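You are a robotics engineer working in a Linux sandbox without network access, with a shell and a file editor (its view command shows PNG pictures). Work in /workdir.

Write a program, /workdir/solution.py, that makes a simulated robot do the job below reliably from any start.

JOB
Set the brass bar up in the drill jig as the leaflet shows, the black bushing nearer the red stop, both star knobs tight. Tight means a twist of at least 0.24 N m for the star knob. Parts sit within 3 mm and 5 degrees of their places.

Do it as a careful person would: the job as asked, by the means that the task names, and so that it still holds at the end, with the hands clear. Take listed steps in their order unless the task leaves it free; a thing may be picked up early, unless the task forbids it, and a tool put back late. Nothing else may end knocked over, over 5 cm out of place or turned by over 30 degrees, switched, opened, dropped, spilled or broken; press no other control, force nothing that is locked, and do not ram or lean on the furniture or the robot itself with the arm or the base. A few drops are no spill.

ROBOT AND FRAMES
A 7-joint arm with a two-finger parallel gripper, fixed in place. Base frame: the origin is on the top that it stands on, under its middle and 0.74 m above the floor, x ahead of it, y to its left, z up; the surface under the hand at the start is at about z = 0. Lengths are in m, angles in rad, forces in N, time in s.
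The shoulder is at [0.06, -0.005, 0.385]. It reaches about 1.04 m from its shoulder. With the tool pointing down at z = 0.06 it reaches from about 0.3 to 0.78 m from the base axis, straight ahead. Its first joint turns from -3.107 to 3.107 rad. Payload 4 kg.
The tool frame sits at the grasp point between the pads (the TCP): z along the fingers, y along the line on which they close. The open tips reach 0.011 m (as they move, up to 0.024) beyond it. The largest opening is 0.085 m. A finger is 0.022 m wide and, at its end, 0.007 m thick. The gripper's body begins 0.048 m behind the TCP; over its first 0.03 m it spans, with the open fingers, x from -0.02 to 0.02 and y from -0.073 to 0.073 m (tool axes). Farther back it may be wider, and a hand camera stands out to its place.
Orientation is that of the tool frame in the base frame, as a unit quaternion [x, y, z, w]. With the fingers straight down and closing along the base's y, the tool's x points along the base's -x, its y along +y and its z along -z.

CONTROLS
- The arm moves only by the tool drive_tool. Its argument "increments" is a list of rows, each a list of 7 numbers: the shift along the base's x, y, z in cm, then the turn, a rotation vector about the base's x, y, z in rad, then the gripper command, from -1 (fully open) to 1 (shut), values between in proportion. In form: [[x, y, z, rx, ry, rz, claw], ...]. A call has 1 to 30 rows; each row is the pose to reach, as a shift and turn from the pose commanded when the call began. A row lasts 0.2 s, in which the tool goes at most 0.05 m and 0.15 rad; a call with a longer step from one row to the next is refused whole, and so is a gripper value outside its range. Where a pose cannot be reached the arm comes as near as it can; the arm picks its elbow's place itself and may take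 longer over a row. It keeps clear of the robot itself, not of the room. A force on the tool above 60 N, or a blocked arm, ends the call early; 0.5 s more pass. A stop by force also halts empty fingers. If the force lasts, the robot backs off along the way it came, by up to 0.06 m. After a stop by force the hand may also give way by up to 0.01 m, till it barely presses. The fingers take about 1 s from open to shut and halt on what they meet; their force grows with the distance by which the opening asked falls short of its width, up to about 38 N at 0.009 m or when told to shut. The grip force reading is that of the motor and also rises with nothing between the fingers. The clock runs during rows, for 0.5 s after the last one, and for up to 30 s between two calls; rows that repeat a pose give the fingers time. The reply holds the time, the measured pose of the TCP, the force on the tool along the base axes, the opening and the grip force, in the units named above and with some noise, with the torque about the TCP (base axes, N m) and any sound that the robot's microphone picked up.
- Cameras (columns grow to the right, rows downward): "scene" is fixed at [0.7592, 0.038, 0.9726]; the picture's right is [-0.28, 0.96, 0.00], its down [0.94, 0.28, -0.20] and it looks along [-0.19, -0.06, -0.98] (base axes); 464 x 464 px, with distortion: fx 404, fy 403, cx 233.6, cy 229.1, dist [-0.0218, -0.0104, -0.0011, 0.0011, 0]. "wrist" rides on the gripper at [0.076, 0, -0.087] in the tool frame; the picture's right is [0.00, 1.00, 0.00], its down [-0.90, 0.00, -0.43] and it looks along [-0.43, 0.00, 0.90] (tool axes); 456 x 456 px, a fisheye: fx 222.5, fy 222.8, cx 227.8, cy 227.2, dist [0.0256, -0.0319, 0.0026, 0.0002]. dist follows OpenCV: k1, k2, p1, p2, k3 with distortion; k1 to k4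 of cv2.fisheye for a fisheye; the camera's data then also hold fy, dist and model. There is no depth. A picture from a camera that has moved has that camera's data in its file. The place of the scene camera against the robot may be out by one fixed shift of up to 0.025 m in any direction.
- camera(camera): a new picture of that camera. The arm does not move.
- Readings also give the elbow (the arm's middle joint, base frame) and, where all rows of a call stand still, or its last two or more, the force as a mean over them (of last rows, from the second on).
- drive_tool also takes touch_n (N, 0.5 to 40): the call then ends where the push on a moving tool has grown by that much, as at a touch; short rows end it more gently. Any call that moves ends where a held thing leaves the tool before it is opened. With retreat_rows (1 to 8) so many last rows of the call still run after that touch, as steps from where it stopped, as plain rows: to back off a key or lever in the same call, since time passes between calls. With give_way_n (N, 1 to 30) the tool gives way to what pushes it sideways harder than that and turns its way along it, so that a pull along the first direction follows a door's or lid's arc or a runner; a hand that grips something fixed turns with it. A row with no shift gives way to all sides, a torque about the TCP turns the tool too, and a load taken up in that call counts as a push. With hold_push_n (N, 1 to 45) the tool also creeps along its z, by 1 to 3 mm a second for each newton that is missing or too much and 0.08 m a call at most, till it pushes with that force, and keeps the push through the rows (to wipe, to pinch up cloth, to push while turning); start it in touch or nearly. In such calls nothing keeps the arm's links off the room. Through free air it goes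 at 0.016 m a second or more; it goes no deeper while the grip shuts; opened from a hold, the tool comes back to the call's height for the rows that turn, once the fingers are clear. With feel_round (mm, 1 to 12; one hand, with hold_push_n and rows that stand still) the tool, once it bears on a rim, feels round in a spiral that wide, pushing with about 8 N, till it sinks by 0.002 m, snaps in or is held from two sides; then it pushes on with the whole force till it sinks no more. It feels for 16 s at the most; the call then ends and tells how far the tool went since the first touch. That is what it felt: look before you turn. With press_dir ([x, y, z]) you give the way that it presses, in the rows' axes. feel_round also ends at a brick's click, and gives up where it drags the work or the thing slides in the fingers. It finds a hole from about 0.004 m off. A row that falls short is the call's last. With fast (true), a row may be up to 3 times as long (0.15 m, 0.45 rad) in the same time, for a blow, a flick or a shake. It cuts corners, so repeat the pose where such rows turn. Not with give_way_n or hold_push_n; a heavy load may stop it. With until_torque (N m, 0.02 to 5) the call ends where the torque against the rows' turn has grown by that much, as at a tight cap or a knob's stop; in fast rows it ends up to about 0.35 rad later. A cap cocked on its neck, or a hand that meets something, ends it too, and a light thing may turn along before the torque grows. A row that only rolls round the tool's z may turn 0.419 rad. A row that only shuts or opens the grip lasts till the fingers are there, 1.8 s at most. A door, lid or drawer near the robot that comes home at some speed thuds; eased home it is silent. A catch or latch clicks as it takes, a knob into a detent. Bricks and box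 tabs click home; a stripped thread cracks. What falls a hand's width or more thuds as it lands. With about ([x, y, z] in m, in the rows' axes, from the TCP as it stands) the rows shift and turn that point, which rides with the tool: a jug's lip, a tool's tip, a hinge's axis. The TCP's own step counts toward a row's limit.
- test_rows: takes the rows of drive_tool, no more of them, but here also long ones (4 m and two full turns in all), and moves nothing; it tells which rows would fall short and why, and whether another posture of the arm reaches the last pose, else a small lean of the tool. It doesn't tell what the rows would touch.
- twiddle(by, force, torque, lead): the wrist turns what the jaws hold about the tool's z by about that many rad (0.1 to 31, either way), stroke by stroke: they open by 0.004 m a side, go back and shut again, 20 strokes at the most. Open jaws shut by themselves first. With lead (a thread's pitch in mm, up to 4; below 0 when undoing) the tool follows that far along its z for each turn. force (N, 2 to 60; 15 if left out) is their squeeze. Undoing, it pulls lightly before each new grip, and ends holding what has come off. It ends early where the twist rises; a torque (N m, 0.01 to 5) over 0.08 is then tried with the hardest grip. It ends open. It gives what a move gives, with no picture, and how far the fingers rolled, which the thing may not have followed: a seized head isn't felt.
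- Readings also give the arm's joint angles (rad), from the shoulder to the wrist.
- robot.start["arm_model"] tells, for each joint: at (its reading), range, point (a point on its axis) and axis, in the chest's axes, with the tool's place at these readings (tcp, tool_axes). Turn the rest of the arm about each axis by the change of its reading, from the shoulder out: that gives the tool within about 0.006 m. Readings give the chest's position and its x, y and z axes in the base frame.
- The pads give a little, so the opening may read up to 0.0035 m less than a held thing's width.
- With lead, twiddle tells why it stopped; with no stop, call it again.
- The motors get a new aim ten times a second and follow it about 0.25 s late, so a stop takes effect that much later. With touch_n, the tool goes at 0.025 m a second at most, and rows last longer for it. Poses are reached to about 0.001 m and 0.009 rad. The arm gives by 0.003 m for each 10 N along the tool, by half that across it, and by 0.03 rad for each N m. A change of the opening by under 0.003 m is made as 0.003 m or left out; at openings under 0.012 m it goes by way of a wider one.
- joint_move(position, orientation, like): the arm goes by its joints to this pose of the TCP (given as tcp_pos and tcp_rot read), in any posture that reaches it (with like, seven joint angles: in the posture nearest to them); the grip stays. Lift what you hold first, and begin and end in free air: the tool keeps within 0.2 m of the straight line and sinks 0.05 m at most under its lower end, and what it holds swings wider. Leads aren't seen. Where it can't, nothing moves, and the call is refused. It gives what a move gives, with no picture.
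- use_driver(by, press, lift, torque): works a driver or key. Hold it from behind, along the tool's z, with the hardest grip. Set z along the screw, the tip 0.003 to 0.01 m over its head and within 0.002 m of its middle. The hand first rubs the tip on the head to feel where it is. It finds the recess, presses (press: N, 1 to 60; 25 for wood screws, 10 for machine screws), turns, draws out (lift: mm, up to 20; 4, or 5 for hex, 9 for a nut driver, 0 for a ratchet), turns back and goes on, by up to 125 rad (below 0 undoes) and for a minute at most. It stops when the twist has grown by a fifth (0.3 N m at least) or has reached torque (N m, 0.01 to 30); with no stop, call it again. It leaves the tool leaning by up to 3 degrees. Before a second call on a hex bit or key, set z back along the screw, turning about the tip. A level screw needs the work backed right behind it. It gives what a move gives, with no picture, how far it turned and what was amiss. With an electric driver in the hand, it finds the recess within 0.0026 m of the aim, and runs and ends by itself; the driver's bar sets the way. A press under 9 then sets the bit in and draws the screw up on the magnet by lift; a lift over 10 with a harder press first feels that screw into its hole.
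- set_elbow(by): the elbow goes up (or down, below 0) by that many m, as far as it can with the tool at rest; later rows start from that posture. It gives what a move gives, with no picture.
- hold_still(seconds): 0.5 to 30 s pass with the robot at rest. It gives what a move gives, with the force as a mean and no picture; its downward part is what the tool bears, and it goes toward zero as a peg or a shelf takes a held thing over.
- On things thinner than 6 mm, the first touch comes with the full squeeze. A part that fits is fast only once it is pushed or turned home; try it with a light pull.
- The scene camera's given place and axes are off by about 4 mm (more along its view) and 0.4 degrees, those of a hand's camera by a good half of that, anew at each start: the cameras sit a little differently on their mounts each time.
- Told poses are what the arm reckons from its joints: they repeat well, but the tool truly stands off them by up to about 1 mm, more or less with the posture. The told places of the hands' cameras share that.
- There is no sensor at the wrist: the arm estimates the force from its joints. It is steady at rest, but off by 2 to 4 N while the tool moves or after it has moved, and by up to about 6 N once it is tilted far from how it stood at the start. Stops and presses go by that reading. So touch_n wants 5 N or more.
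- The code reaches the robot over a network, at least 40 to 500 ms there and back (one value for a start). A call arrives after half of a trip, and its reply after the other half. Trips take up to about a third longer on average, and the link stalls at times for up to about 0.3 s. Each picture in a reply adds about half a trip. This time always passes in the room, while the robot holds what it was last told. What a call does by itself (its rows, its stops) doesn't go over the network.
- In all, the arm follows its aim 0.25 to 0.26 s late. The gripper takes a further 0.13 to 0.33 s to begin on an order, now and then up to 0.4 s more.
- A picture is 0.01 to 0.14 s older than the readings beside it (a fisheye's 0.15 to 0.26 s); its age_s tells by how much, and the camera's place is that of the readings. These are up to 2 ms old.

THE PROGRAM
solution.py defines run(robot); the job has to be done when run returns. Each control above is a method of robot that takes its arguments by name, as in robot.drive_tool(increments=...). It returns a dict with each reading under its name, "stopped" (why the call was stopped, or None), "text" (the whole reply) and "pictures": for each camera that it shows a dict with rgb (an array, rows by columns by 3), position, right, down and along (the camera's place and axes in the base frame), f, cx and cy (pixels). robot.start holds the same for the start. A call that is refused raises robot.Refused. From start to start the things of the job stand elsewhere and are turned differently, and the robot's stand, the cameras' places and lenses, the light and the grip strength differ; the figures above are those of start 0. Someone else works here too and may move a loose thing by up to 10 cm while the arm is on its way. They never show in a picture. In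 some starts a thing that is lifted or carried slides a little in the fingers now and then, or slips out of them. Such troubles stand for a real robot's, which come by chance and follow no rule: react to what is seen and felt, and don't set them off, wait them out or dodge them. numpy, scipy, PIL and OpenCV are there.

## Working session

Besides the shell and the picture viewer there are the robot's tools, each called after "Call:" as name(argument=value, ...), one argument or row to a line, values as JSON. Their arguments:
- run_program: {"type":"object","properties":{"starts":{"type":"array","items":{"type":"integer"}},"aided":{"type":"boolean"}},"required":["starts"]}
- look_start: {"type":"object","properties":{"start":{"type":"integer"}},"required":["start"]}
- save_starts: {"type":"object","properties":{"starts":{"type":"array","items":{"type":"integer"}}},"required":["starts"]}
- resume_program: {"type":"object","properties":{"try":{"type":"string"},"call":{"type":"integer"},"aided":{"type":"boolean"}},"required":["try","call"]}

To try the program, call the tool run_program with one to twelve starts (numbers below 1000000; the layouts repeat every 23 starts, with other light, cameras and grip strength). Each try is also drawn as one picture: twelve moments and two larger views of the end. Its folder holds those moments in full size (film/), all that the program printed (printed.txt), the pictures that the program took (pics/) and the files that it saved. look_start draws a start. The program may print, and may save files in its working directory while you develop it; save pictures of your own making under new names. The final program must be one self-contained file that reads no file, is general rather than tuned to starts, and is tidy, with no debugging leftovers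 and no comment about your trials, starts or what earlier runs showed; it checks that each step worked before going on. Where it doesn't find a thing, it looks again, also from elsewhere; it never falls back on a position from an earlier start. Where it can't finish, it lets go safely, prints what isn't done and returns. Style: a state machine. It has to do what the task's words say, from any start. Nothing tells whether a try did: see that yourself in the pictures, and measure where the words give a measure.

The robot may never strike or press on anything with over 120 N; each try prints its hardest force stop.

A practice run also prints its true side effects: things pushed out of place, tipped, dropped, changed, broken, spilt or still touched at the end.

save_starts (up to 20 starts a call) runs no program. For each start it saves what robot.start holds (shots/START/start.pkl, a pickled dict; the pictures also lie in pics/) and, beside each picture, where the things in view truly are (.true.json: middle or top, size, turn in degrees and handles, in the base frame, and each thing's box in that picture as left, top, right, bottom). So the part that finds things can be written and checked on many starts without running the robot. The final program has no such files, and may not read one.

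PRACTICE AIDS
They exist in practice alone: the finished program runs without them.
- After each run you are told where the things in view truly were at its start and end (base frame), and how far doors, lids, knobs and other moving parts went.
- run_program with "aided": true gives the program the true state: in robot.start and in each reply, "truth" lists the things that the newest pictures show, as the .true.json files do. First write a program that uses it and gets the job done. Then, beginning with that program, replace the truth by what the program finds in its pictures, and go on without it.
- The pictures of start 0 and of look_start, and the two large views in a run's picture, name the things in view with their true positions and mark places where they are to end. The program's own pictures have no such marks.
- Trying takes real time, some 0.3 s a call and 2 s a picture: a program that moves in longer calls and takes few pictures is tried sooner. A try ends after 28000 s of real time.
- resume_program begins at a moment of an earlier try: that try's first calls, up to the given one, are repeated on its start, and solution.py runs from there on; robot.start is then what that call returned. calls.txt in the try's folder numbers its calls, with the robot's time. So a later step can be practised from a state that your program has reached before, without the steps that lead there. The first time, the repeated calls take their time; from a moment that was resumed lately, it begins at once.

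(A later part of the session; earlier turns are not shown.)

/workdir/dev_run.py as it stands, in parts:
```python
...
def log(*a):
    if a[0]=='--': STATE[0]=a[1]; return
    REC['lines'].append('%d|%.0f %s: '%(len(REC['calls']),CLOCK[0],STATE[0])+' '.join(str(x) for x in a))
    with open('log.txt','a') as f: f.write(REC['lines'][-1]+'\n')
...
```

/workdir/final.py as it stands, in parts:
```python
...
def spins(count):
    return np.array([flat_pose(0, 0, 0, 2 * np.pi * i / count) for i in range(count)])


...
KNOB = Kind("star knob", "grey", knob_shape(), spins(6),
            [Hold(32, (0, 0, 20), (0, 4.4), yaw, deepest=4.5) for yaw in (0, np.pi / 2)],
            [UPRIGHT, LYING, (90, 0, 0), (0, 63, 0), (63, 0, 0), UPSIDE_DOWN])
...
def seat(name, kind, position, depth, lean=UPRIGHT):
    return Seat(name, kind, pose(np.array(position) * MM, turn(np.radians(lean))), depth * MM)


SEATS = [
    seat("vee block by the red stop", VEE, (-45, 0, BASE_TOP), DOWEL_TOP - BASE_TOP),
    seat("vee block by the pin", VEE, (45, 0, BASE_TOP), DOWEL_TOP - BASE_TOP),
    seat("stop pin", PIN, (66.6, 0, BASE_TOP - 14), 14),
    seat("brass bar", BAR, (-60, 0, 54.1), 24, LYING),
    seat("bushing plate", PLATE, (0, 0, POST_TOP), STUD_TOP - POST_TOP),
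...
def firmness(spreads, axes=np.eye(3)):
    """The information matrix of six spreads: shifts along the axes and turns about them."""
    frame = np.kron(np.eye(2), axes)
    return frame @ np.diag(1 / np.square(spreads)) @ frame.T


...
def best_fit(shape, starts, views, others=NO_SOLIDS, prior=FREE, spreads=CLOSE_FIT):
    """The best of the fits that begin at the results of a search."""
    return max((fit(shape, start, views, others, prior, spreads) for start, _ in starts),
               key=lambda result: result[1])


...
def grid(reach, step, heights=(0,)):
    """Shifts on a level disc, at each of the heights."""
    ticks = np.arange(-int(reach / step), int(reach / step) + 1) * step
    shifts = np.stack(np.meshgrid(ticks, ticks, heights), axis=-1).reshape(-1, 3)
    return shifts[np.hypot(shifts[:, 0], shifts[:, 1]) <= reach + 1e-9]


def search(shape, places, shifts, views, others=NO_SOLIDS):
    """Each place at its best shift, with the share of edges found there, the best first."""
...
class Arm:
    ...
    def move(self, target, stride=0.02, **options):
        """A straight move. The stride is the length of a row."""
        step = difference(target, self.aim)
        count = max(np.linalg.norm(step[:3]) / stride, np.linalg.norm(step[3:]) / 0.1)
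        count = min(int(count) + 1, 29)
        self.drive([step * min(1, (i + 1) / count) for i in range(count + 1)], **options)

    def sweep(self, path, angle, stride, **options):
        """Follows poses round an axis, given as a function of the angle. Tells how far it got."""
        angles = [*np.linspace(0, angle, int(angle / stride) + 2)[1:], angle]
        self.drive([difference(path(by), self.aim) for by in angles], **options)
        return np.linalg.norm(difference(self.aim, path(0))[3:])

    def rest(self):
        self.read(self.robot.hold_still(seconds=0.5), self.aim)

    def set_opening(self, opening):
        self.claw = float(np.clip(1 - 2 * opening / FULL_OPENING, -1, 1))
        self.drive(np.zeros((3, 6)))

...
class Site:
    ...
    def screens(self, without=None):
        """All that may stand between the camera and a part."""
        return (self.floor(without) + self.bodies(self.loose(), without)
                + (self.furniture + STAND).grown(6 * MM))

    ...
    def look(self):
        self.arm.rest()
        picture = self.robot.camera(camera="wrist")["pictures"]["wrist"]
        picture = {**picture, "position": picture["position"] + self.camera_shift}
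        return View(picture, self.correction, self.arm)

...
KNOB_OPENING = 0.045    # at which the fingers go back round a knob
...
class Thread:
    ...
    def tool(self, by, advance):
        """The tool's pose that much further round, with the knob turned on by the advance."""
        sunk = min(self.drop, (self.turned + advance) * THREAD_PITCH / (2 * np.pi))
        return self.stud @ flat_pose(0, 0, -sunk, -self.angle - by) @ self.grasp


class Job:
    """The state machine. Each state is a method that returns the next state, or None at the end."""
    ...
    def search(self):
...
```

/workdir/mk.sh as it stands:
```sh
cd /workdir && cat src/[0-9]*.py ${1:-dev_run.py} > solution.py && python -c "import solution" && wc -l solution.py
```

```bash
cd /workdir && cat dev_rev.py; echo ------; cat tw.py | head -30; echo ------; grep -l "REV\|rev " runs/*/printed.txt runs/*/log.txt 2>/dev/null | head; ls runs | sed 's/_start.*//' | uniq -c | tr '\n' ' '
```

```text
import pickle, time, traceback
np.set_printoptions(precision=1, suppress=True, linewidth=200, legacy='1.25')
def fmt(p): return '%s %s'%(np.round(p[:3,3]*1000,1),np.round(np.degrees(turn_vector(p[:3,:3])),1))
REC=dict(views=[],calls=[],lines=[]); CLOCK=[0]; TRUTH=[[]]; STATE=['']
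def log(*a):
    if a[0]=='--': STATE[0]=a[1]; return
    REC['lines'].append('%d|%.0f %s: '%(len(REC['calls']),CLOCK[0],STATE[0])+' '.join(str(x) for x in a))
def off(p):
    T=[t for t in TRUTH[0] if t['name']==p.kind.name and 'centre' in t]
    if not T: return '?'
    t=min(T,key=lambda t:np.linalg.norm(t['centre']-p.middle)); return 'T%s/%s'%(np.round((p.middle-t['centre'])*1000,1),t['tilt'])
class Proxy:
    def __init__(s,r): s.r=r; s.start=r.start; s.Refused=r.Refused; s.all={}; s.note(r.start)
    def note(s,r):
        CLOCK[0]=r.get('time',CLOCK[0])
        if r.get('truth'):
            s.last=r['truth']; names={t['name'] for t in r['truth']}
            keep=[t for t in TRUTH[0] if 'centre' in t and (t['name'] not in names or (t['name'] in('vee block','star knob') and sum(u['name']==t['name'] for u in r['truth'])<2 and all(np.linalg.norm(np.subtract(u['centre'],t['centre']))>0.02 for u in r['truth'] if u['name']==t['name'])))]
            TRUTH[0]=r['truth']+keep
    def __getattr__(s,n):
        def f(**k):
            r=getattr(s.r,n)(**k); s.note(r); REC['calls'].append((n,k,{a:b for a,b in r.items() if a not in('pictures','truth')})); return r
        return f
_look=Site.look
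def look(self):
    v=_look(self); v.state=STATE[0]; v.call=len(REC['calls']); v.tool=self.arm.pose; v.opening=self.arm.opening; v.truth=getattr(self.robot,'last',None)
    v.jig=self.jig; v.board=self.board; v.held=self.held if self.load else None; v.load=self.load and self.load.kind.name; v.mat=self.mat; v.furniture=self.furniture.solids
    v.parts=[(p.kind.name,p.place,p.seat and SEATS.index(p.seat)) if p.seat else (p.kind.name,p.place,None) for p in self.parts]
    REC['views'].append(v); return v
Site.look=look
def run(robot):
    t=time.process_time()
    try: job=Job(Proxy(robot)); job.run(); log('END', [s.name for s in job.empty_seats()], 'cpu', round(time.process_time()-t))
    except Exception: log(traceback.format_exc())
    for v in REC['views']:
        v.__dict__.pop('edge_maps',None); v.__dict__.pop('hues',None); v.image=np.clip(v.image+0.5,0,255).astype(np.uint8); v.hand=v.hand.solids
    REC['views']=[v.__dict__ for v in REC['views']]; REC['start']={k:v for k,v in robot.start.items() if k!='pictures'}
    pickle.dump(REC,open('data.pkl','wb')); open('log.txt','w').write('\n'.join(REC['lines'])+'\n'); print(REC['lines'][-1][-300:])

POSES=[(15, [[0.8629, -0.50537, 0.00093, 0.482], [-0.48323, -0.82565, -0.29119, -0.0352], [0.14793, 0.25082, -0.95666, 0.1643], [0.0, 0.0, 0.0, 1.0]], [0.251, 0.642, 0.18, 1.92, 0.316, 0.642, -0.892]), (18, [[-0.86696, -0.49838, -0.00086, 0.4215], [-0.47647, 0.82835, 0.29465, 0.0034], [-0.14613, 0.25586, -0.95561, 0.1302], [0.0, 0.0, 0.0, 1.0]], [-0.391, 0.672, -0.206, 2.103, -0.367, 0.473, -2.061]), (33, [[-0.49998, 0.86604, 0.00173, 0.3491], [0.86604, 0.49998, -0.001, -0.04], [-0.00173, 0.001, -1.0, 0.155], [0.0, 0.0, 0.0, 1.0]], [-0.138, 0.463, 0.002, 2.342, 0.005, 0.335, 2.229]), (36, [[0.0, 1.0, 0.00283, 0.2603], [1.0, 0.0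, -0.00283, -0.2067], [-0.00283, 0.00283, -0.99999, 0.1547], [0.0, 0.0, 0.0, 1.0]], [-0.806, 0.459, -0.003, 2.358, 0.009, 0.321, 2.367]), (39, [[-0.49848, 0.8669, -0.00173, 0.5255], [0.8669, 0.49848, 0.001, -0.079], [0.00173, -0.001, -1.0, 0.1553], [0.0, 0.0, 0.0, 1.0]], [-0.183, 0.702, -0.019, 1.745, 0.019, 0.696, 2.246]), (42, [[-0.86464, 0.50239, 0.00089, 0.7325], [0.50238, 0.86463, -0.00439, 0.0485], [-0.00297, -0.00334, -0.99999, 0.1556], [0.0, 0.0, 0.0, 1.0]], [0.059, 1.117, -0.037, 0.794, 0.042, 1.23, 2.524]), (45, [[-0.99999, 0.004, 0.002, 0.6738], [0.004, 0.99999, 0.002, 0.1711], [-0.002, 0.002, -1.0, 0.1561], [0.0, 0.0, 0.0, 1.0]], [0.22, 1.016, -0.117, 1.03, 0.11, 1.098, 2.806]), (48, [[-0.99999, 0.004, 0.00199, 0.4265], [0.004, 0.99998, -0.004, 0.0501], [-0.00201, -0.004, -0.99999, 0.1551], [0.0, 0.0, 0.0, 1.0]], [-0.009, 0.569, -0.195, 2.091, 0.227, 0.499, 2.782])]
def run(robot):
    r=robot.camera(camera="wrist"); robot.start={**robot.start,**r}; print(robot.start.keys())
    site=Site(Proxy(robot)); arm=site.arm; site.unknown=0.11
    arm.move(shifted(arm.aim,0.08*EZ)); arm.set_opening(FULL_OPENING)
    for call,tool,joints in POSES:
        STATE[0]='rev%d'%call
        if site.travel(np.array(tool),site.room(),0,np.array(joints)): site.look()
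        else: print('no way',call)
    for v in REC['views']:
        v.image=np.clip(v.image+0.5,0,255).astype(np.uint8); v.hand=v.hand.solids
    REC['views']=[v.__dict__ for v in REC['views']]; pickle.dump(REC,open('data.pkl','wb'))
------
from dv import *
KINDS={s.kind.name:s.kind for s in SEATS}
def truth(S):
    T={}
    for s in (S,S+23,S+46):
      for f in glob.glob(f'shots/{s}/pics/*.true.json'):
        d=json.load(open(f)); d=d['things'] if isinstance(d,dict) else d
        for t in d:
            if 'centre' in t and (s==S or t['name'] not in KINDS): T[(t['name'],tuple(t['centre']))]=t
    return list(T.values())
def jig_of(T):
    pin=[t for t in T if t['name']=='stop pin'][0]
    return flat_pose(*pin['centre'][:2],0,np.radians(pin['yaw']))@pose((-.395,-.083,0))
def place_of(t,J):
    k=KINDS[t['name']]; c=np.array(t['centre']); R=turn(np.radians(t['yaw'])*EZ)
    if t['tilt']>40: R=R@turn(np.radians(t['tilt'])*EX)
    elif t['tilt']>1:
        x,y,_=apply(inverse(J),c)/MM; d=np.abs([x-BOARD[0],x-BOARD[1],y-BOARD[2],y-BOARD[3]]); out=J[:3,:3]@[-EX,EX,-EY,EY][d.argmin()]
        if k is BAR: out=R[:,0]*np.sign(R[:,0]@out)
        R=turn(np.radians(t['tilt'])*np.cross(EZ,out))@R
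    if k is BAR: R=R@turn(np.pi/2*EY)
    return pose(c-R@k.middle,R)
def furniture(T,J):
    S=BENCH+(JIG.body+KIT_BOARD.body).at(J); d={t['name']:t for t in T}
    t=d.get('drill jig leaflet')
    if t: S=S+LEAFLET.body.at(flat_pose(*t['centre'][:2],0,np.radians(t['yaw']))).grown(0.008)
    return S+TUB.body.at(J@pose((.635,.063,0))).grown(0.005)
------
      6 017       6 018       1 019       1 020       1 021       6 022       6 023      11 024       9 025      10 026       3 027      10 028 
```

```bash
cd /workdir && grep "stroke\|window" runs/027_start175/log.txt | cut -c1-150 | tail -24; python - <<'E'
import glob,re
early=0;n=0;fin=[]
for f in sorted(glob.glob('runs/02[4-6]_start*/log.txt')):
    seq=[]
    for l in open(f):
        m=re.search(r'(\w+): stroke (\S+) (\S+) lag (\S+) .*(True|False)',l)
        if m: seq.append((m[1],float(m[3]),int(float(m[4])),m[5]=='True'))
        if 'check_seat: seated' in l and seq:
            end=seq[-1][1]; fin.append(end)
            for s in seq:
                if s[1]<end-4: n+=1; early+=s[3]
            seq=[]
print('free-running strokes',n,'with torque stop',early); print(sorted(fin))
E
```

```text
522|1126 run_down: stroke 2.62 15.8 lag 1 False yaw 48 [48.0] T[-1.1  0.4 -1.4]/0
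528|1141 run_down: stroke 2.62 18.4 lag 0 False yaw 18 [18.0] T[-1.4  0.  -0.9]/0
534|1157 run_down: stroke 2.62 21.0 lag 0 False yaw 48 [48.0] T[-0.1  0.5 -1.2]/0
540|1171 run_down: stroke 1.56 22.6 lag 21 True yaw 40 [39.0] T[-0.   0.1 -1.2]/0
545|1182 draw_tight: stroke 0.52 23.1 lag 29 False yaw 39 [38.0] T[ 0.1  0.  -1.2]/0
550|1193 draw_tight: stroke 0.52 23.6 lag 27 False yaw 36 [37.0] T[ 0.1 -0.4 -1.2]/0
581|1246 start_thread: window 2.7 2.7 7.3
585|1254 start_thread: stroke 2.7 2.7 lag 0 False yaw 25 [26.0] T[ 0.   0.1 -0.4]/0
591|1270 run_down: stroke 2.62 5.3 lag 0 False yaw 55 [56.0] T[-0.1 -0.   0. ]/0
597|1286 run_down: stroke 2.62 7.9 lag 0 False yaw 25 [26.0] T[-0.2 -0.1  0.5]/0
603|1302 run_down: stroke 2.62 10.6 lag 1 False yaw 56 [56.0] T[-0.  -0.2 -0. ]/0
609|1317 run_down: stroke 2.62 13.2 lag 0 False yaw 26 [26.0] T[-0.2 -0.3  0.4]/0
615|1332 run_down: stroke 2.62 15.8 lag 0 False yaw 56 [56.0] T[-0.1 -0.3 -0.1]/0
621|1347 run_down: stroke 2.62 18.4 lag 0 False yaw 26 [26.0] T[-0.4 -0.2  0.4]/0
627|1362 run_down: stroke 2.62 21.0 lag 1 False yaw 57 [57.0] T[-0.2 -0.3 -0.2]/0
633|1377 run_down: stroke 2.62 23.6 lag 0 False yaw 27 [27.0] T[-0.1 -0.4  0.3]/0
639|1394 run_down: stroke 2.62 26.3 lag 1 False yaw 57 [57.0] T[-0.3 -0.4 -0.2]/0
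645|1408 run_down: stroke 2.62 28.9 lag 0 False yaw 27 [27.0] T[-0.2 -0.5  0.3]/0
651|1424 run_down: stroke 2.62 31.5 lag 1 False yaw 58 [57.0] T[-0.3 -0.4 -0.3]/0
657|1439 run_down: stroke 2.62 34.1 lag 1 False yaw 27 [27.0] T[-0.4 -0.3  0.2]/0
663|1454 run_down: stroke 2.62 36.7 lag 0 False yaw 57 [58.0] T[-0.4 -0.4 -0.3]/0
669|1469 run_down: stroke 1.56 38.3 lag 14 True yaw 42 [42.0] T[-0.4 -1.  -0.4]/0
674|1479 draw_tight: stroke 0.52 38.8 lag 27 False yaw 39 [38.0] T[-0.6 -0.5 -0.4]/0
679|1491 draw_tight: stroke 0.52 39.3 lag 27 False yaw 36 [36.0] T[-0.4 -0.6 -0.4]/0
free-running strokes 588 with torque stop 4
[38.0, 38.1, 38.1, 38.1, 38.1, 38.1, 38.2, 38.2, 38.2, 38.2, 38.2, 38.3, 38.4, 38.4, 38.4, 38.4, 38.4, 38.4, 38.4, 38.4, 38.5, 38.5, 38.5, 38.5, 38.5, 38.6, 38.6, 38.7, 38.8, 38.9, 39.1, 39.1, 39.1, 39.1, 39.2, 39.3, 39.4, 39.5, 39.5, 39.7, 40.1, 40.2, 40.6, 41.1]
```

```bash
cd /workdir && export OMP_NUM_THREADS=1 OPENBLAS_NUM_THREADS=1 && cat > dev_twist.py <<'E'

def probe(self,tag,sense):
    arm,site,thread,knob=self.arm,self.site,self.thread,self.part
    back=thread.angle+0.3-thread.end
    if back>0 or sense<0: thread.angle-=arm.sweep(lambda by: thread.tool(-by,0),max(back,0.05),0.14)
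    arm.set_opening(0); rows=[]
    def note():
        t=[]
        for _ in range(3): arm.rest(); t.append(arm.reply['ft_torque'][2])
        rows.append('%.2f'%np.mean(t))
    note()
    for i in range(10):
        arm.move(thread.tool(sense*0.02*(i+1),0)); note()
    g=arm.reply['grip_force']; thread.angle+=sense*0.2
    arm.set_opening(KNOB_OPENING); note()
    y0=np.degrees(np.arctan2(knob.place[1,0],knob.place[0,0]))
    view=site.look(); prior=firmness([0.001,0.001,0.0001,0.002,0.002,0.2])
    starts=search(KNOB.shape,knob.place@spins(72)[:12],grid(0.002,0.001),[view],site.screens(knob))
    knob.place,_=best_fit(KNOB.shape,starts[:4],[view],site.screens(knob),prior)
    y1=np.degrees(np.arctan2(knob.place[1,0],knob.place[0,0]))
    log('TWIST',tag,'grip',g,' '.join(rows),'knob moved %.1f of %.1f'%(-((y1-y0+30)%60-30),sense*11.5))
DONE=set(); _rd=Job.run_down; _dt=Job.draw_tight
def run_down(self):
    if self.thread.turned>20 and 'free' not in DONE:
        DONE.add('free'); probe(self,'free+',1); probe(self,'free-',-1)
    return _rd(self)
def draw_tight(self):
    nxt=_dt(self)
    if nxt==self.release and self.seat.name not in DONE:
        DONE.add(self.seat.name)
        if self.seat is SEATS[-2]: probe(self,'tight+',1)
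        else: probe(self,'tight-',-1); return self.run_down
    return nxt
Job.run_down=run_down; Job.draw_tight=draw_tight
E
cp final.py final_028.py; sh mk.sh "dev_run.py dev_twist.py"
```

```text
2337 solution.py
```

Call:
run_program(
  starts=[175,157,160,194,195,196,197,200,204,205],
  aided=true,
)

```text
start 175: the program ran to its end; ended at 1536 s after 830 calls; force stops 0; side effects: none; picture: runs/029_start175/film.png
truly, at the start (base frame, m): vee block middle [0.096, -0.311, 0.018], turned -11.0 degrees; vee block middle [0.066, -0.152, 0.015], turned 42.0 degrees; stop pin middle [0.675, -0.16, 0.034], turned 0.0 degrees; brass bar middle [0.564, -0.045, 0.01], turned -159.0 degrees; bushing plate middle [0.439, -0.455, 0.005], turned -29.0 degrees; black drill bushing middle [0.547, -0.277, 0.017], turned -122.0 degrees; gold drill bushing middle [0.614, -0.378, 0.011], turned -74.0 degrees; star knob middle [0.643, -0.258, 0.019], turned -103.0 degrees; star knob middle [0.552, -0.379, 0.013], turned -81.0 degrees; jig kit board middle [0.41, -0.2, 0.011], turned 0.0 degrees; drill jig leaflet middle [0.363, 0.109, 0.133], turned 0.0 degrees; jig base middle [0.28, -0.243, 0.045], turned 0.0 degrees
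truly, at the end (base frame, m): vee block middle [0.235, -0.243, 0.041], turned 0.0 degrees; vee block middle [0.325, -0.244, 0.041], turned 180.0 degrees; stop pin middle [0.346, -0.243, 0.04], turned -149.0 degrees; brass bar middle [0.28, -0.243, 0.054], turned 180.0 degrees; bushing plate middle [0.279, -0.243, 0.07], turned 180.0 degrees; black drill bushing middle [0.264, -0.243, 0.076], turned -137.0 degrees; gold drill bushing middle [0.294, -0.244, 0.076], turned 16.0 degrees; star knob middle [0.28, -0.281, 0.088], turned 36.0 degrees; star knob middle [0.28, -0.205, 0.088], turned 165.0 degrees; jig base middle [0.28, -0.243, 0.045], turned 0.0 degrees; jig kit board middle [0.41, -0.2, 0.011], turned 0.0 degrees; drill jig leaflet middle [0.363, 0.109, 0.133], turned 0.0 degrees
truly, parts that move: mower starter handle slides from 0 (shut) to 450 (open) mm: -0 at the start, -0 to -0 on the way, -0 at the end
The vee block by the red stop is in place.
The vee block by the pin is in place.
The stop pin is in place.
The brass bar is in place.
The bushing plate is in place.
The black bushing is in place.
The gold bushing is in place.
The first star knob is in place.
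The second star knob is in place.
829|1536 finish: END [] cpu 129 MB 232

start 157: the program ran to its end; ended at 1461 s after 801 calls; force stops 0; side effects: none; picture: runs/029_start157/film.png
truly, at the start (base frame, m): vee block middle [0.048, -0.236, 0.015], turned 155.0 degrees; vee block middle [0.103, -0.487, 0.015], turned -54.0 degrees; stop pin middle [0.675, -0.26, 0.034], turned 0.0 degrees; brass bar middle [0.326, -0.189, 0.016], turned -65.0 degrees; bushing plate middle [0.456, -0.344, 0.011], turned 63.0 degrees; black drill bushing middle [0.637, -0.299, 0.017], turned -71.0 degrees; gold drill bushing middle [0.728, -0.484, 0.011], turned -38.0 degrees; star knob middle [0.545, -0.49, 0.013], turned 167.0 degrees; star knob middle [0.617, -0.358, 0.019], turned -26.0 degrees; jig kit board middle [0.41, -0.3, 0.011], turned 0.0 degrees; jig base middle [0.28, -0.343, 0.045], turned 0.0 degrees; drill jig leaflet middle [0.43, 0.0, 0.133], turned -3.0 degrees
truly, at the end (base frame, m): vee block middle [0.235, -0.343, 0.041], turned 0.0 degrees; vee block middle [0.325, -0.344, 0.041], turned 0.0 degrees; stop pin middle [0.346, -0.344, 0.04], turned -165.0 degrees; brass bar middle [0.279, -0.344, 0.054], turned 0.0 degrees; bushing plate middle [0.279, -0.344, 0.07], turned 0.0 degrees; black drill bushing middle [0.265, -0.344, 0.076], turned -102.0 degrees; gold drill bushing middle [0.294, -0.344, 0.076], turned -173.0 degrees; star knob middle [0.28, -0.306, 0.088], turned -148.0 degrees; star knob middle [0.28, -0.382, 0.088], turned 96.0 degrees; jig base middle [0.28, -0.344, 0.045], turned 0.0 degrees; jig kit board middle [0.41, -0.301, 0.011], turned 0.0 degrees; drill jig leaflet middle [0.43, 0.0, 0.133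], turned -3.0 degrees
The vee block by the red stop is in place.
The vee block by the pin is in place.
The stop pin is in place.
The brass bar is in place.
The bushing plate is in place.
The black bushing is in place.
The gold bushing is in place.
The first star knob is in place.
The second star knob is in place.
800|1461 finish: END [] cpu 101 MB 232

start 160: the program ran to its end; ended at 1738 s after 854 calls; force stops 0; side effects: none; picture: runs/029_start160/film.png
truly, at the start (base frame, m): vee block middle [0.26, -0.127, 0.018], turned 50.0 degrees; vee block middle [0.167, -0.099, 0.015], turned 25.0 degrees; stop pin middle [0.626, 0.329, 0.034], turned 45.0 degrees; brass bar middle [0.307, 0.125, 0.016], turned -62.0 degrees; bushing plate middle [0.559, 0.032, 0.011], turned -129.0 degrees; black drill bushing middle [0.806, 0.149, 0.011], turned -168.0 degrees; gold drill bushing middle [0.612, 0.159, 0.017], turned -177.0 degrees; star knob middle [0.664, 0.087, 0.016], turned 38.0 degrees; star knob middle [0.738, 0.146, 0.013], turned 173.0 degrees; drill jig leaflet middle [0.253, 0.327, 0.133], turned 48.0 degrees; jig kit board middle [0.467, 0.113, 0.011], turned 45.0 degrees
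truly, at the end (base frame, m): vee block middle [0.437, 0.024, 0.041], turned -135.0 degrees; vee block middle [0.373, -0.04, 0.041], turned 45.0 degrees; stop pin middle [0.452, 0.039, 0.04], turned -30.0 degrees; brass bar middle [0.406, -0.007, 0.054], turned 45.0 degrees; bushing plate middle [0.406, -0.008, 0.07], turned 45.0 degrees; black drill bushing middle [0.395, -0.018, 0.076], turned 131.0 degrees; gold drill bushing middle [0.416, 0.002, 0.076], turned -101.0 degrees; star knob middle [0.432, -0.035, 0.088], turned 27.0 degrees; star knob middle [0.379, 0.019, 0.088], turned 78.0 degrees; jig base middle [0.406, -0.008, 0.045], turned 45.0 degrees; jig kit board middle [0.467, 0.114, 0.011], turned 45.0 degrees; drill jig leaflet middle [0.253, 0.327, 0.133], turned 48.0 degrees
The vee block by the red stop is in place.
The vee block by the pin is in place.
The stop pin is in place.
The brass bar is in place.
carry: a move was stopped: the held thing left the tool; the commanded pose is now the measured one
The bushing plate is in place.
The black bushing is in place.
The gold bushing is in place.
The first star knob is in place.
The second star knob is in place.
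854|1738 finish: END [] cpu 165 MB 276

start 194: the program ran to its end; ended at 1756 s after 919 calls; force stops 0; side effects: none; picture: runs/029_start194/film.png
truly, at the start (base frame, m): vee block middle [0.081, -0.262, 0.015], turned -97.0 degrees; vee block middle [0.143, -0.361, 0.021], turned -158.0 degrees; stop pin middle [0.675, -0.26, 0.034], turned 0.0 degrees; brass bar middle [0.241, -0.136, 0.01], turned -11.0 degrees; bushing plate middle [0.47, -0.372, 0.011], turned -100.0 degrees; black drill bushing middle [0.558, -0.537, 0.011], turned -166.0 degrees; gold drill bushing middle [0.733, -0.483, 0.011], turned -112.0 degrees; star knob middle [0.72, -0.318, 0.013], turned 146.0 degrees; star knob middle [0.59, -0.484, 0.013], turned -135.0 degrees; drill jig leaflet middle [0.426, 0.01, 0.133], turned 0.0 degrees; jig kit board middle [0.41, -0.3, 0.011], turned 0.0 degrees; jig base middle [0.28, -0.343, 0.045], turned 0.0 degrees
truly, at the end (base frame, m): vee block middle [0.325, -0.343, 0.041], turned 180.0 degrees; vee block middle [0.235, -0.342, 0.041], turned 180.0 degrees; stop pin middle [0.347, -0.343, 0.04], turned -106.0 degrees; brass bar middle [0.281, -0.343, 0.054], turned 0.0 degrees; bushing plate middle [0.281, -0.342, 0.07], turned 180.0 degrees; black drill bushing middle [0.266, -0.342, 0.076], turned 149.0 degrees; gold drill bushing middle [0.296, -0.342, 0.076], turned 113.0 degrees; star knob middle [0.28, -0.304, 0.088], turned 21.0 degrees; star knob middle [0.28, -0.38, 0.088], turned -147.0 degrees; jig base middle [0.28, -0.342, 0.045], turned 0.0 degrees; jig kit board middle [0.41, -0.3, 0.011], turned 0.0 degrees; drill jig leaflet middle [0.426, 0.01, 0.133], turned 0.0 degrees
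truly, parts that move: mower starter handle slides from 0 (shut) to 450 (open) mm: -0 at the start, -0 to -0 on the way, -0 at the end
The vee block by the red stop is in place.
The vee block by the pin is in place.
The stop pin is in place.
carry: found no way to carry the brass bar
carry: found no way to carry the brass bar
The brass bar is in place.
The bushing plate is in place.
The black bushing is in place.
The gold bushing is in place.
The first star knob is in place.
carry: a move was stopped: the held thing left the tool; the commanded pose is now the measured one
The second star knob is in place.
919|1756 finish: END [] cpu 151 MB 282

start 195: the program ran to its end; ended at 1795 s after 932 calls; force stops 0; side effects: none; picture: runs/029_start195/film.png
truly, at the start (base frame, m): vee block middle [0.303, -0.138, 0.021], turned 66.0 degrees; vee block middle [0.222, -0.087, 0.019], turned -80.0 degrees; stop pin middle [0.626, 0.329, 0.034], turned 45.0 degrees; brass bar middle [0.37, 0.243, 0.01], turned 44.0 degrees; bushing plate middle [0.579, 0.067, 0.011], turned 28.0 degrees; black drill bushing middle [0.751, 0.097, 0.011], turned 71.0 degrees; gold drill bushing middle [0.723, 0.338, 0.011], turned -149.0 degrees; star knob middle [0.668, 0.223, 0.019], turned -168.0 degrees; star knob middle [0.701, 0.119, 0.013], turned 150.0 degrees; jig base middle [0.405, -0.009, 0.045], turned 45.0 degrees; jig kit board middle [0.467, 0.113, 0.011], turned 45.0 degrees
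truly, at the end (base frame, m): vee block middle [0.372, -0.041, 0.041], turned 45.0 degrees; vee block middle [0.436, 0.022, 0.041], turned -135.0 degrees; stop pin middle [0.452, 0.037, 0.04], turned -30.0 degrees; brass bar middle [0.404, -0.01, 0.054], turned -135.0 degrees; bushing plate middle [0.404, -0.009, 0.07], turned -135.0 degrees; black drill bushing middle [0.393, -0.02, 0.076], turned 177.0 degrees; gold drill bushing middle [0.414, 0.002, 0.076], turned -149.0 degrees; star knob middle [0.431, -0.036, 0.088], turned -163.0 degrees; star knob middle [0.378, 0.018, 0.088], turned 73.0 degrees; jig base middle [0.404, -0.009, 0.045], turned 45.0 degrees; jig kit board middle [0.466, 0.113, 0.011], turned 45.0 degrees; drill jig leaflet middle [0.257, 0.281, 0.133], turned 44.0 degrees
truly, parts that move: mower starter handle slides from 0 (shut) to 450 (open) mm: -0 at the start, -0 to -0 on the way, -0 at the end
The vee block by the red stop is in place.
carry: a move was stopped: the held thing left the tool; the commanded pose is now the measured one
The vee block by the pin is in place.
The stop pin is in place.
There is no room to take the brass bar.
The brass bar is in place.
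The bushing plate is in place.
carry: a move was stopped: the held thing left the tool; the commanded pose is now the measured one
lift: a move was stopped: stopped in row 3: the held thing left the tool; the commanded pose is now the measured one
The black bushing is in place.
The gold bushing is in place.
The first star knob is in place.
The second star knob is in place.
930|1795 finish: END [] cpu 203 MB 276

start 196: the program ran to its end; ended at 1471 s after 858 calls; force stops 0; side effects: none; picture: runs/029_start196/film.png
truly, at the start (base frame, m): vee block middle [0.059, -0.264, 0.015], turned 70.0 degrees; vee block middle [0.114, -0.322, 0.021], turned 93.0 degrees; stop pin middle [0.675, -0.26, 0.034], turned 0.0 degrees; brass bar middle [0.517, -0.119, 0.01], turned 28.0 degrees; bushing plate middle [0.459, -0.422, 0.011], turned -58.0 degrees; black drill bushing middle [0.657, -0.408, 0.017], turned 67.0 degrees; gold drill bushing middle [0.626, -0.357, 0.017], turned -98.0 degrees; star knob middle [0.565, -0.405, 0.019], turned 150.0 degrees; star knob middle [0.573, -0.286, 0.019], turned 27.0 degrees; jig kit board middle [0.41, -0.3, 0.011], turned 0.0 degrees; drill jig leaflet middle [0.408, 0.01, 0.133], turned 1.0 degrees; jig base middle [0.28, -0.343, 0.045], turned 0.0 degrees
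truly, at the end (base frame, m): vee block middle [0.325, -0.343, 0.041], turned 180.0 degrees; vee block middle [0.235, -0.343, 0.041], turned 0.0 degrees; stop pin middle [0.347, -0.343, 0.04], turned -165.0 degrees; brass bar middle [0.281, -0.343, 0.054], turned 0.0 degrees; bushing plate middle [0.28, -0.343, 0.07], turned 179.0 degrees; black drill bushing middle [0.265, -0.342, 0.076], turned -9.0 degrees; gold drill bushing middle [0.294, -0.343, 0.076], turned -38.0 degrees; star knob middle [0.28, -0.305, 0.088], turned 25.0 degrees; star knob middle [0.28, -0.381, 0.088], turned -43.0 degrees; jig base middle [0.28, -0.343, 0.045], turned 0.0 degrees; jig kit board middle [0.41, -0.3, 0.011], turned 0.0 degrees; drill jig leaflet middle [0.408, 0.011, 0.133], turned 1.0 degrees
truly, parts that move: mower starter handle slides from 0 (shut) to 450 (open) mm: -0 at the start, -0 to -0 on the way, -0 at the end
The vee block by the red stop is in place.
carry: a move was stopped: the held thing left the tool; the commanded pose is now the measured one
lift: a move was stopped: stopped in row 3: the held thing left the tool; the commanded pose is now the measured one
carry: a move was stopped: the held thing left the tool; the commanded pose is now the measured one
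The vee block by the pin is in place.
The stop pin is in place.
The brass bar is in place.
The bushing plate is in place.
The black bushing is in place.
The gold bushing is in place.
The first star knob is in place.
The second star knob is in place.
858|1471 finish: END [] cpu 152 MB 273

start 197: the program ran to its end; ended at 1598 s after 782 calls; force stops 0; side effects: none; picture: runs/029_start197/film.png
truly, at the start (base frame, m): vee block middle [0.051, -0.235, 0.015], turned 175.0 degrees; vee block middle [0.119, -0.437, 0.019], turned -70.0 degrees; stop pin middle [0.675, -0.26, 0.034], turned 0.0 degrees; brass bar middle [0.2, -0.204, 0.016], turned -100.0 degrees; bushing plate middle [0.472, -0.386, 0.011], turned 161.0 degrees; black drill bushing middle [0.618, -0.29, 0.017], turned -13.0 degrees; gold drill bushing middle [0.606, -0.548, 0.011], turned 44.0 degrees; star knob middle [0.546, -0.535, 0.013], turned -48.0 degrees; star knob middle [0.56, -0.341, 0.019], turned -162.0 degrees; jig base middle [0.28, -0.343, 0.045], turned 0.0 degrees; jig kit board middle [0.41, -0.3, 0.011], turned 0.0 degrees; drill jig leaflet middle [0.436, -0.023, 0.133], turned -1.0 degrees
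truly, at the end (base frame, m): vee block middle [0.235, -0.343, 0.041], turned 0.0 degrees; vee block middle [0.325, -0.343, 0.041], turned 0.0 degrees; stop pin middle [0.346, -0.343, 0.04], turned -105.0 degrees; brass bar middle [0.28, -0.343, 0.054], turned 0.0 degrees; bushing plate middle [0.28, -0.343, 0.07], turned -1.0 degrees; black drill bushing middle [0.265, -0.343, 0.076], turned -28.0 degrees; gold drill bushing middle [0.294, -0.343, 0.076], turned -60.0 degrees; star knob middle [0.28, -0.305, 0.088], turned -33.0 degrees; star knob middle [0.279, -0.381, 0.088], turned -39.0 degrees; jig base middle [0.28, -0.343, 0.045], turned 0.0 degrees; jig kit board middle [0.41, -0.3, 0.011], turned 0.0 degrees; drill jig leaflet middle [0.436, -0.023, 0.133], turned -1.0 degrees
truly, parts that move: mower starter handle slides from 0 (shut) to 450 (open) mm: -0 at the start, -0 to -0 on the way, -0 at the end
The vee block by the red stop is in place.
The vee block by the pin is in place.
The stop pin is in place.
The brass bar is in place.
The bushing plate is in place.
The black bushing is in place.
The gold bushing is in place.
The first star knob is in place.
The second star knob is in place.
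780|1598 finish: END [] cpu 114 MB 232

start 200: the program ran to its end; ended at 1654 s after 829 calls; force stops 0; side effects: none; picture: runs/029_start200/film.png
truly, at the start (base frame, m): vee block middle [0.289, -0.143, 0.02], turned 19.0 degrees; vee block middle [0.226, -0.067, 0.021], turned 155.0 degrees; stop pin middle [0.59, 0.364, 0.034], turned 45.0 degrees; brass bar middle [0.37, 0.262, 0.016], turned -64.0 degrees; bushing plate middle [0.545, 0.073, 0.01], turned 29.0 degrees; black drill bushing middle [0.639, 0.144, 0.01], turned 45.0 degrees; gold drill bushing middle [0.669, 0.197, 0.011], turned -130.0 degrees; star knob middle [0.524, 0.222, 0.019], turned 64.0 degrees; star knob middle [0.656, 0.392, 0.013], turned 32.0 degrees; jig base middle [0.37, 0.026, 0.045], turned 45.0 degrees
truly, at the end (base frame, m): vee block middle [0.401, 0.057, 0.041], turned 45.0 degrees; vee block middle [0.337, -0.005, 0.041], turned -135.0 degrees; stop pin middle [0.416, 0.073, 0.04], turned -30.0 degrees; brass bar middle [0.368, 0.026, 0.054], turned 45.0 degrees; bushing plate middle [0.368, 0.027, 0.07], turned -135.0 degrees; black drill bushing middle [0.358, 0.016, 0.076], turned -34.0 degrees; gold drill bushing middle [0.379, 0.037, 0.076], turned 34.0 degrees; star knob middle [0.396, -0.001, 0.088], turned -98.0 degrees; star knob middle [0.342, 0.053, 0.088], turned 17.0 degrees; jig base middle [0.369, 0.026, 0.045], turned 45.0 degrees; jig kit board middle [0.431, 0.148, 0.011], turned 45.0 degrees; drill jig leaflet middle [0.235, 0.345, 0.133], turned 51.0 degrees
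The vee block by the red stop is in place.
The vee block by the pin is in place.
The stop pin is in place.
The brass bar is in place.
The bushing plate is in place.
The black bushing is in place.
The gold bushing is in place.
The first star knob is in place.
The second star knob is in place.
829|1653 finish: END [] cpu 140 MB 233

start 204: the program ran to its end; ended at 2318 s after 1059 calls; force stops 0; side effects: none; picture: runs/029_start204/film.png
truly, at the start (base frame, m): vee block middle [0.214, 0.203, 0.015], turned -114.0 degrees; vee block middle [0.149, 0.086, 0.018], turned 139.0 degrees; stop pin middle [0.647, -0.237, 0.034], turned -45.0 degrees; brass bar middle [0.508, -0.049, 0.016], turned 113.0 degrees; bushing plate middle [0.314, -0.327, 0.005], turned 36.0 degrees; black drill bushing middle [0.532, -0.206, 0.017], turned 95.0 degrees; gold drill bushing middle [0.516, -0.257, 0.017], turned -10.0 degrees; star knob middle [0.626, -0.34, 0.013], turned 122.0 degrees; star knob middle [0.52, -0.404, 0.013], turned 145.0 degrees; drill jig leaflet middle [0.561, 0.179, 0.133], turned -38.0 degrees; jig kit board middle [0.431, -0.078, 0.011], turned -45.0 degrees; jig base middle [0.309, -0.016, 0.045], turned -45.0 degrees
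truly, at the end (base frame, m): vee block middle [0.277, 0.016, 0.041], turned 135.0 degrees; vee block middle [0.341, -0.048, 0.041], turned -45.0 degrees; stop pin middle [0.356, -0.064, 0.04], turned 76.0 degrees; brass bar middle [0.309, -0.016, 0.054], turned -45.0 degrees; bushing plate middle [0.309, -0.016, 0.07], turned 135.0 degrees; black drill bushing middle [0.299, -0.005, 0.076], turned -19.0 degrees; gold drill bushing middle [0.32, -0.027, 0.076], turned -5.0 degrees; star knob middle [0.282, -0.043, 0.088], turned -72.0 degrees; star knob middle [0.336, 0.011, 0.088], turned 160.0 degrees; jig base middle [0.309, -0.016, 0.045], turned -45.0 degrees; jig kit board middle [0.431, -0.078, 0.011], turned -45.0 degrees; drill jig leaflet middle [0.561, 0.179, 0.133], turned -38.0 degrees
truly, parts that move: mower starter handle slides from 0 (shut) to 450 (open) mm: -0 at the start, -0 to -0 on the way, -0 at the end
The vee block by the red stop is in place.
The vee block by the pin is in place.
lift: a move was stopped: stopped in row 3: the held thing left the tool; the commanded pose is now the measured one
carry: a move was stopped: the held thing left the tool; the commanded pose is now the measured one
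The stop pin is in place.
The brass bar is in place.
The bushing plate is in place.
carry: a move was stopped: the held thing left the tool; the commanded pose is now the measured one
The black bushing is in place.
carry: a move was stopped: the held thing left the tool; the commanded pose is now the measured one
carry: a move was stopped: the held thing left the tool; the commanded pose is now the measured one
The gold bushing is in place.
The first star knob is in place.
The second star knob is in place.
1059|2318 finish: END [] cpu 201 MB 276

start 205: the program ran to its end; ended at 799 s after 375 calls; force stops 0; side effects: none; picture: runs/029_start205/film.png
truly, at the start (base frame, m): vee block middle [0.359, -0.179, 0.021], turned 95.0 degrees; vee block middle [0.303, -0.132, 0.021], turned -171.0 degrees; stop pin middle [0.661, 0.294, 0.034], turned 45.0 degrees; brass bar middle [0.368, 0.131, 0.015], turned 171.0 degrees; bushing plate middle [0.607, 0.101, 0.011], turned 40.0 degrees; black drill bushing middle [0.853, 0.189, 0.011], turned 107.0 degrees; gold drill bushing middle [0.748, 0.293, 0.01], turned 136.0 degrees; star knob middle [0.698, 0.147, 0.019], turned 166.0 degrees; star knob middle [0.771, 0.172, 0.019], turned -166.0 degrees; jig base middle [0.441, -0.044, 0.045], turned 45.0 degrees; jig kit board middle [0.502, 0.078, 0.011], turned 45.0 degrees
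truly, at the end (base frame, m): vee block middle [0.472, -0.013, 0.041], turned 45.0 degrees; vee block middle [0.409, -0.077, 0.041], turned 45.0 degrees; stop pin middle [0.487, 0.003, 0.04], turned -45.0 degrees; brass bar middle [0.44, -0.045, 0.054], turned -135.0 degrees; bushing plate middle [0.441, -0.044, 0.07], turned -135.0 degrees; black drill bushing middle [0.43, -0.055, 0.076], turned -87.0 degrees; gold drill bushing middle [0.566, 0.139, 0.016], turned -90.0 degrees; star knob middle [0.698, 0.147, 0.019], turned 166.0 degrees; star knob middle [0.771, 0.172, 0.019], turned -166.0 degrees; jig kit board middle [0.502, 0.078, 0.011], turned 45.0 degrees; jig base middle [0.441, -0.044, 0.045], turned 45.0 degrees; drill jig leaflet middle [0.284, 0.299, 0.133], turned 43.0 degrees
truly, parts that move: mower starter handle slides from 0 (shut) to 450 (open) mm: -0 at the start, -0 to -0 on the way, -0 at the end; mower bail turns from 0 (shut) to 36 (open) degrees: -0 at the start, -0 to -0 on the way, -0 at the end
The vee block by the red stop is in place.
The vee block by the pin is in place.
The stop pin is in place.
The brass bar is in place.
The bushing plate is in place.
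The black bushing is in place.
pick: found no way to the gold drill bushing
pick: found no way to the gold drill bushing
pick: found no way to the gold drill bushing
pick: found no way to the gold drill bushing
pick: found no way to the gold drill bushing
pick: found no way to the gold drill bushing
pick: found no way to the gold drill bushing
pick: found no way to the gold drill bushing
pick: found no way to the gold drill bushing
pick: found no way to the gold drill bushing
pick: found no way to the gold drill bushing
pick: found no way to the gold drill bushing
Not done: the gold bushing is not in place.
Not done: the first star knob is not in place.
Not done: the second star knob is not in place.
375|799 give_up: END ['gold bushing', 'first star knob', 'second star knob'] cpu 133 MB 231
```

```bash
cd /workdir && cp final_028.py solution.py; for r in runs/029_start*; do echo $r; grep TWIST $r/log.txt | sed 's/.*TWIST/  /'; done
```

```text
runs/029_start157
   free+ grip 20.9 -0.02 0.02 0.02 0.06 -0.06 -0.04 -0.02 -0.04 -0.11 -0.11 -0.12 -0.12 knob moved 22.0 of 11.5
   free- grip 20.3 0.00 0.09 0.01 -0.03 -0.06 -0.02 -0.00 0.06 0.03 0.05 0.08 0.09 knob moved -14.0 of -11.5
   tight+ grip 20.7 0.32 0.38 0.35 0.30 0.27 0.31 0.41 0.40 0.28 0.36 0.36 0.07 knob moved 4.7 of 11.5
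   tight- grip 20.4 -0.04 0.01 -0.13 0.01 -0.08 -0.03 -0.18 0.01 -0.00 -0.04 -0.01 0.06 knob moved -7.1 of -11.5
runs/029_start160
   free+ grip 22.0 0.13 0.18 0.12 -0.00 0.12 0.12 0.12 0.07 0.09 0.01 -0.04 -0.07 knob moved 11.3 of 11.5
   free- grip 21.9 -0.01 0.01 0.03 0.02 0.07 -0.05 -0.00 -0.09 -0.10 -0.08 0.04 0.05 knob moved -12.3 of -11.5
   tight+ grip 21.1 0.19 0.15 0.09 0.26 0.25 0.35 0.29 0.43 0.13 0.29 0.14 0.09 knob moved 0.8 of 11.5
   tight- grip 22.2 0.05 -0.05 0.00 0.09 0.18 0.14 0.01 0.07 0.09 0.07 0.07 0.14 knob moved -11.7 of -11.5
runs/029_start175
   free+ grip 21.0 -0.10 -0.05 -0.14 -0.07 -0.10 -0.06 -0.14 -0.13 -0.13 -0.16 -0.26 -0.28 knob moved 10.9 of 11.5
   free- grip 20.8 0.01 -0.07 -0.12 -0.10 -0.08 -0.05 -0.04 0.00 -0.05 -0.06 -0.09 -0.06 knob moved -12.3 of -11.5
   tight+ grip 20.1 -0.11 -0.24 0.01 -0.07 0.01 -0.13 -0.19 -0.22 -0.17 -0.26 -0.10 -0.11 knob moved 0.9 of 11.5
   tight- grip 21.2 -0.09 -0.25 -0.34 -0.29 -0.33 -0.31 -0.27 -0.25 -0.22 -0.25 -0.26 -0.21 knob moved -12.3 of -11.5
runs/029_start194
   free+ grip 31.7 -0.02 -0.03 -0.05 0.01 -0.04 -0.03 -0.04 -0.02 -0.01 -0.04 -0.05 -0.06 knob moved 10.4 of 11.5
   free- grip 31.8 -0.02 -0.02 0.00 -0.01 -0.04 -0.03 -0.04 -0.04 -0.02 -0.05 -0.02 0.00 knob moved -11.2 of -11.5
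   tight+ grip 31.5 -0.17 0.02 0.04 0.15 0.15 0.28 0.20 0.31 0.46 0.41 0.23 0.00 knob moved 2.6 of 11.5
   tight- grip 32.1 0.14 -0.10 -0.01 -0.15 0.05 -0.08 -0.09 -0.08 -0.04 0.02 -0.01 0.04 knob moved -12.0 of -11.5
runs/029_start195
   free+ grip 28.7 -0.34 -0.26 -0.35 -0.37 -0.42 -0.36 -0.32 -0.22 -0.18 -0.13 -0.23 -0.23 knob moved 11.8 of 11.5
   free- grip 28.8 -0.25 -0.29 -0.38 -0.36 -0.45 -0.34 -0.32 -0.37 -0.35 -0.37 -0.30 -0.21 knob moved -12.9 of -11.5
   tight+ grip 28.4 -0.33 -0.09 -0.02 -0.03 -0.03 0.05 -0.07 -0.03 0.12 0.13 0.15 -0.18 knob moved 7.7 of 11.5
   tight- grip 28.6 -0.12 -0.49 -0.22 -0.53 -0.42 -0.29 -0.18 -0.43 -0.31 -0.46 -0.24 -0.29 knob moved -10.4 of -11.5
runs/029_start196
   free+ grip 34.7 0.04 0.10 0.10 0.13 0.10 0.12 0.10 0.05 0.10 0.15 0.16 0.13 knob moved 11.0 of 11.5
   free- grip 34.9 0.12 0.11 0.10 0.08 0.02 0.04 0.02 0.01 0.02 -0.02 -0.01 0.02 knob moved -11.8 of -11.5
   tight+ grip 35.0 0.12 0.31 0.40 0.60 0.38 0.33 0.26 0.31 0.41 0.23 0.25 0.02 knob moved 5.7 of 11.5
   tight- grip 34.6 0.05 -0.01 -0.16 -0.06 -0.11 -0.06 -0.07 -0.01 0.06 0.08 0.04 0.05 knob moved -11.0 of -11.5
runs/029_start197
   free+ grip 38.7 0.09 0.06 0.13 0.08 0.05 0.05 0.02 0.06 0.08 0.04 0.04 0.02 knob moved 11.5 of 11.5
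   free- grip 39.2 0.04 -0.01 -0.01 -0.06 -0.04 -0.08 -0.03 -0.03 -0.03 -0.07 -0.04 -0.01 knob moved -10.4 of -11.5
   tight+ grip 38.6 0.02 0.14 0.39 0.34 0.53 0.36 0.25 -0.01 0.21 0.26 0.29 0.04 knob moved 9.1 of 11.5
   tight- grip 38.6 -0.07 -0.04 -0.07 -0.00 0.12 0.06 0.06 0.06 0.05 0.06 0.04 -0.01 knob moved -12.9 of -11.5
runs/029_start200
   free+ grip 23.6 -0.20 -0.20 -0.19 -0.11 -0.13 -0.12 -0.11 -0.02 -0.07 -0.08 -0.05 -0.07 knob moved 8.9 of 11.5
   free- grip 23.2 -0.14 -0.18 -0.26 -0.24 -0.29 -0.19 -0.14 -0.18 -0.12 -0.07 -0.07 0.02 knob moved -12.5 of -11.5
   tight+ grip 23.7 -0.02 0.17 0.25 0.21 0.13 0.21 0.11 0.13 0.10 0.08 -0.00 -0.08 knob moved 4.7 of 11.5
   tight- grip 23.9 -0.18 -0.21 -0.21 -0.23 -0.27 -0.25 -0.18 -0.13 -0.21 -0.14 -0.08 -0.07 knob moved -10.9 of -11.5
runs/029_start204
   free+ grip 32.0 0.09 0.11 0.04 0.02 0.00 0.02 0.07 0.05 0.10 0.04 0.04 0.03 knob moved 12.4 of 11.5
   free- grip 32.1 0.06 0.04 -0.04 -0.08 0.01 0.00 0.02 -0.04 -0.07 -0.09 -0.15 -0.14 knob moved -13.3 of -11.5
   tight+ grip 31.8 0.01 0.26 0.26 0.29 0.13 0.17 0.38 0.40 0.50 0.43 0.23 -0.01 knob moved 7.4 of 11.5
   tight- grip 32.1 -0.26 -0.17 -0.24 -0.32 -0.20 -0.24 -0.48 -0.30 -0.24 -0.36 -0.05 -0.17 knob moved -10.0 of -11.5
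runs/029_start205
```

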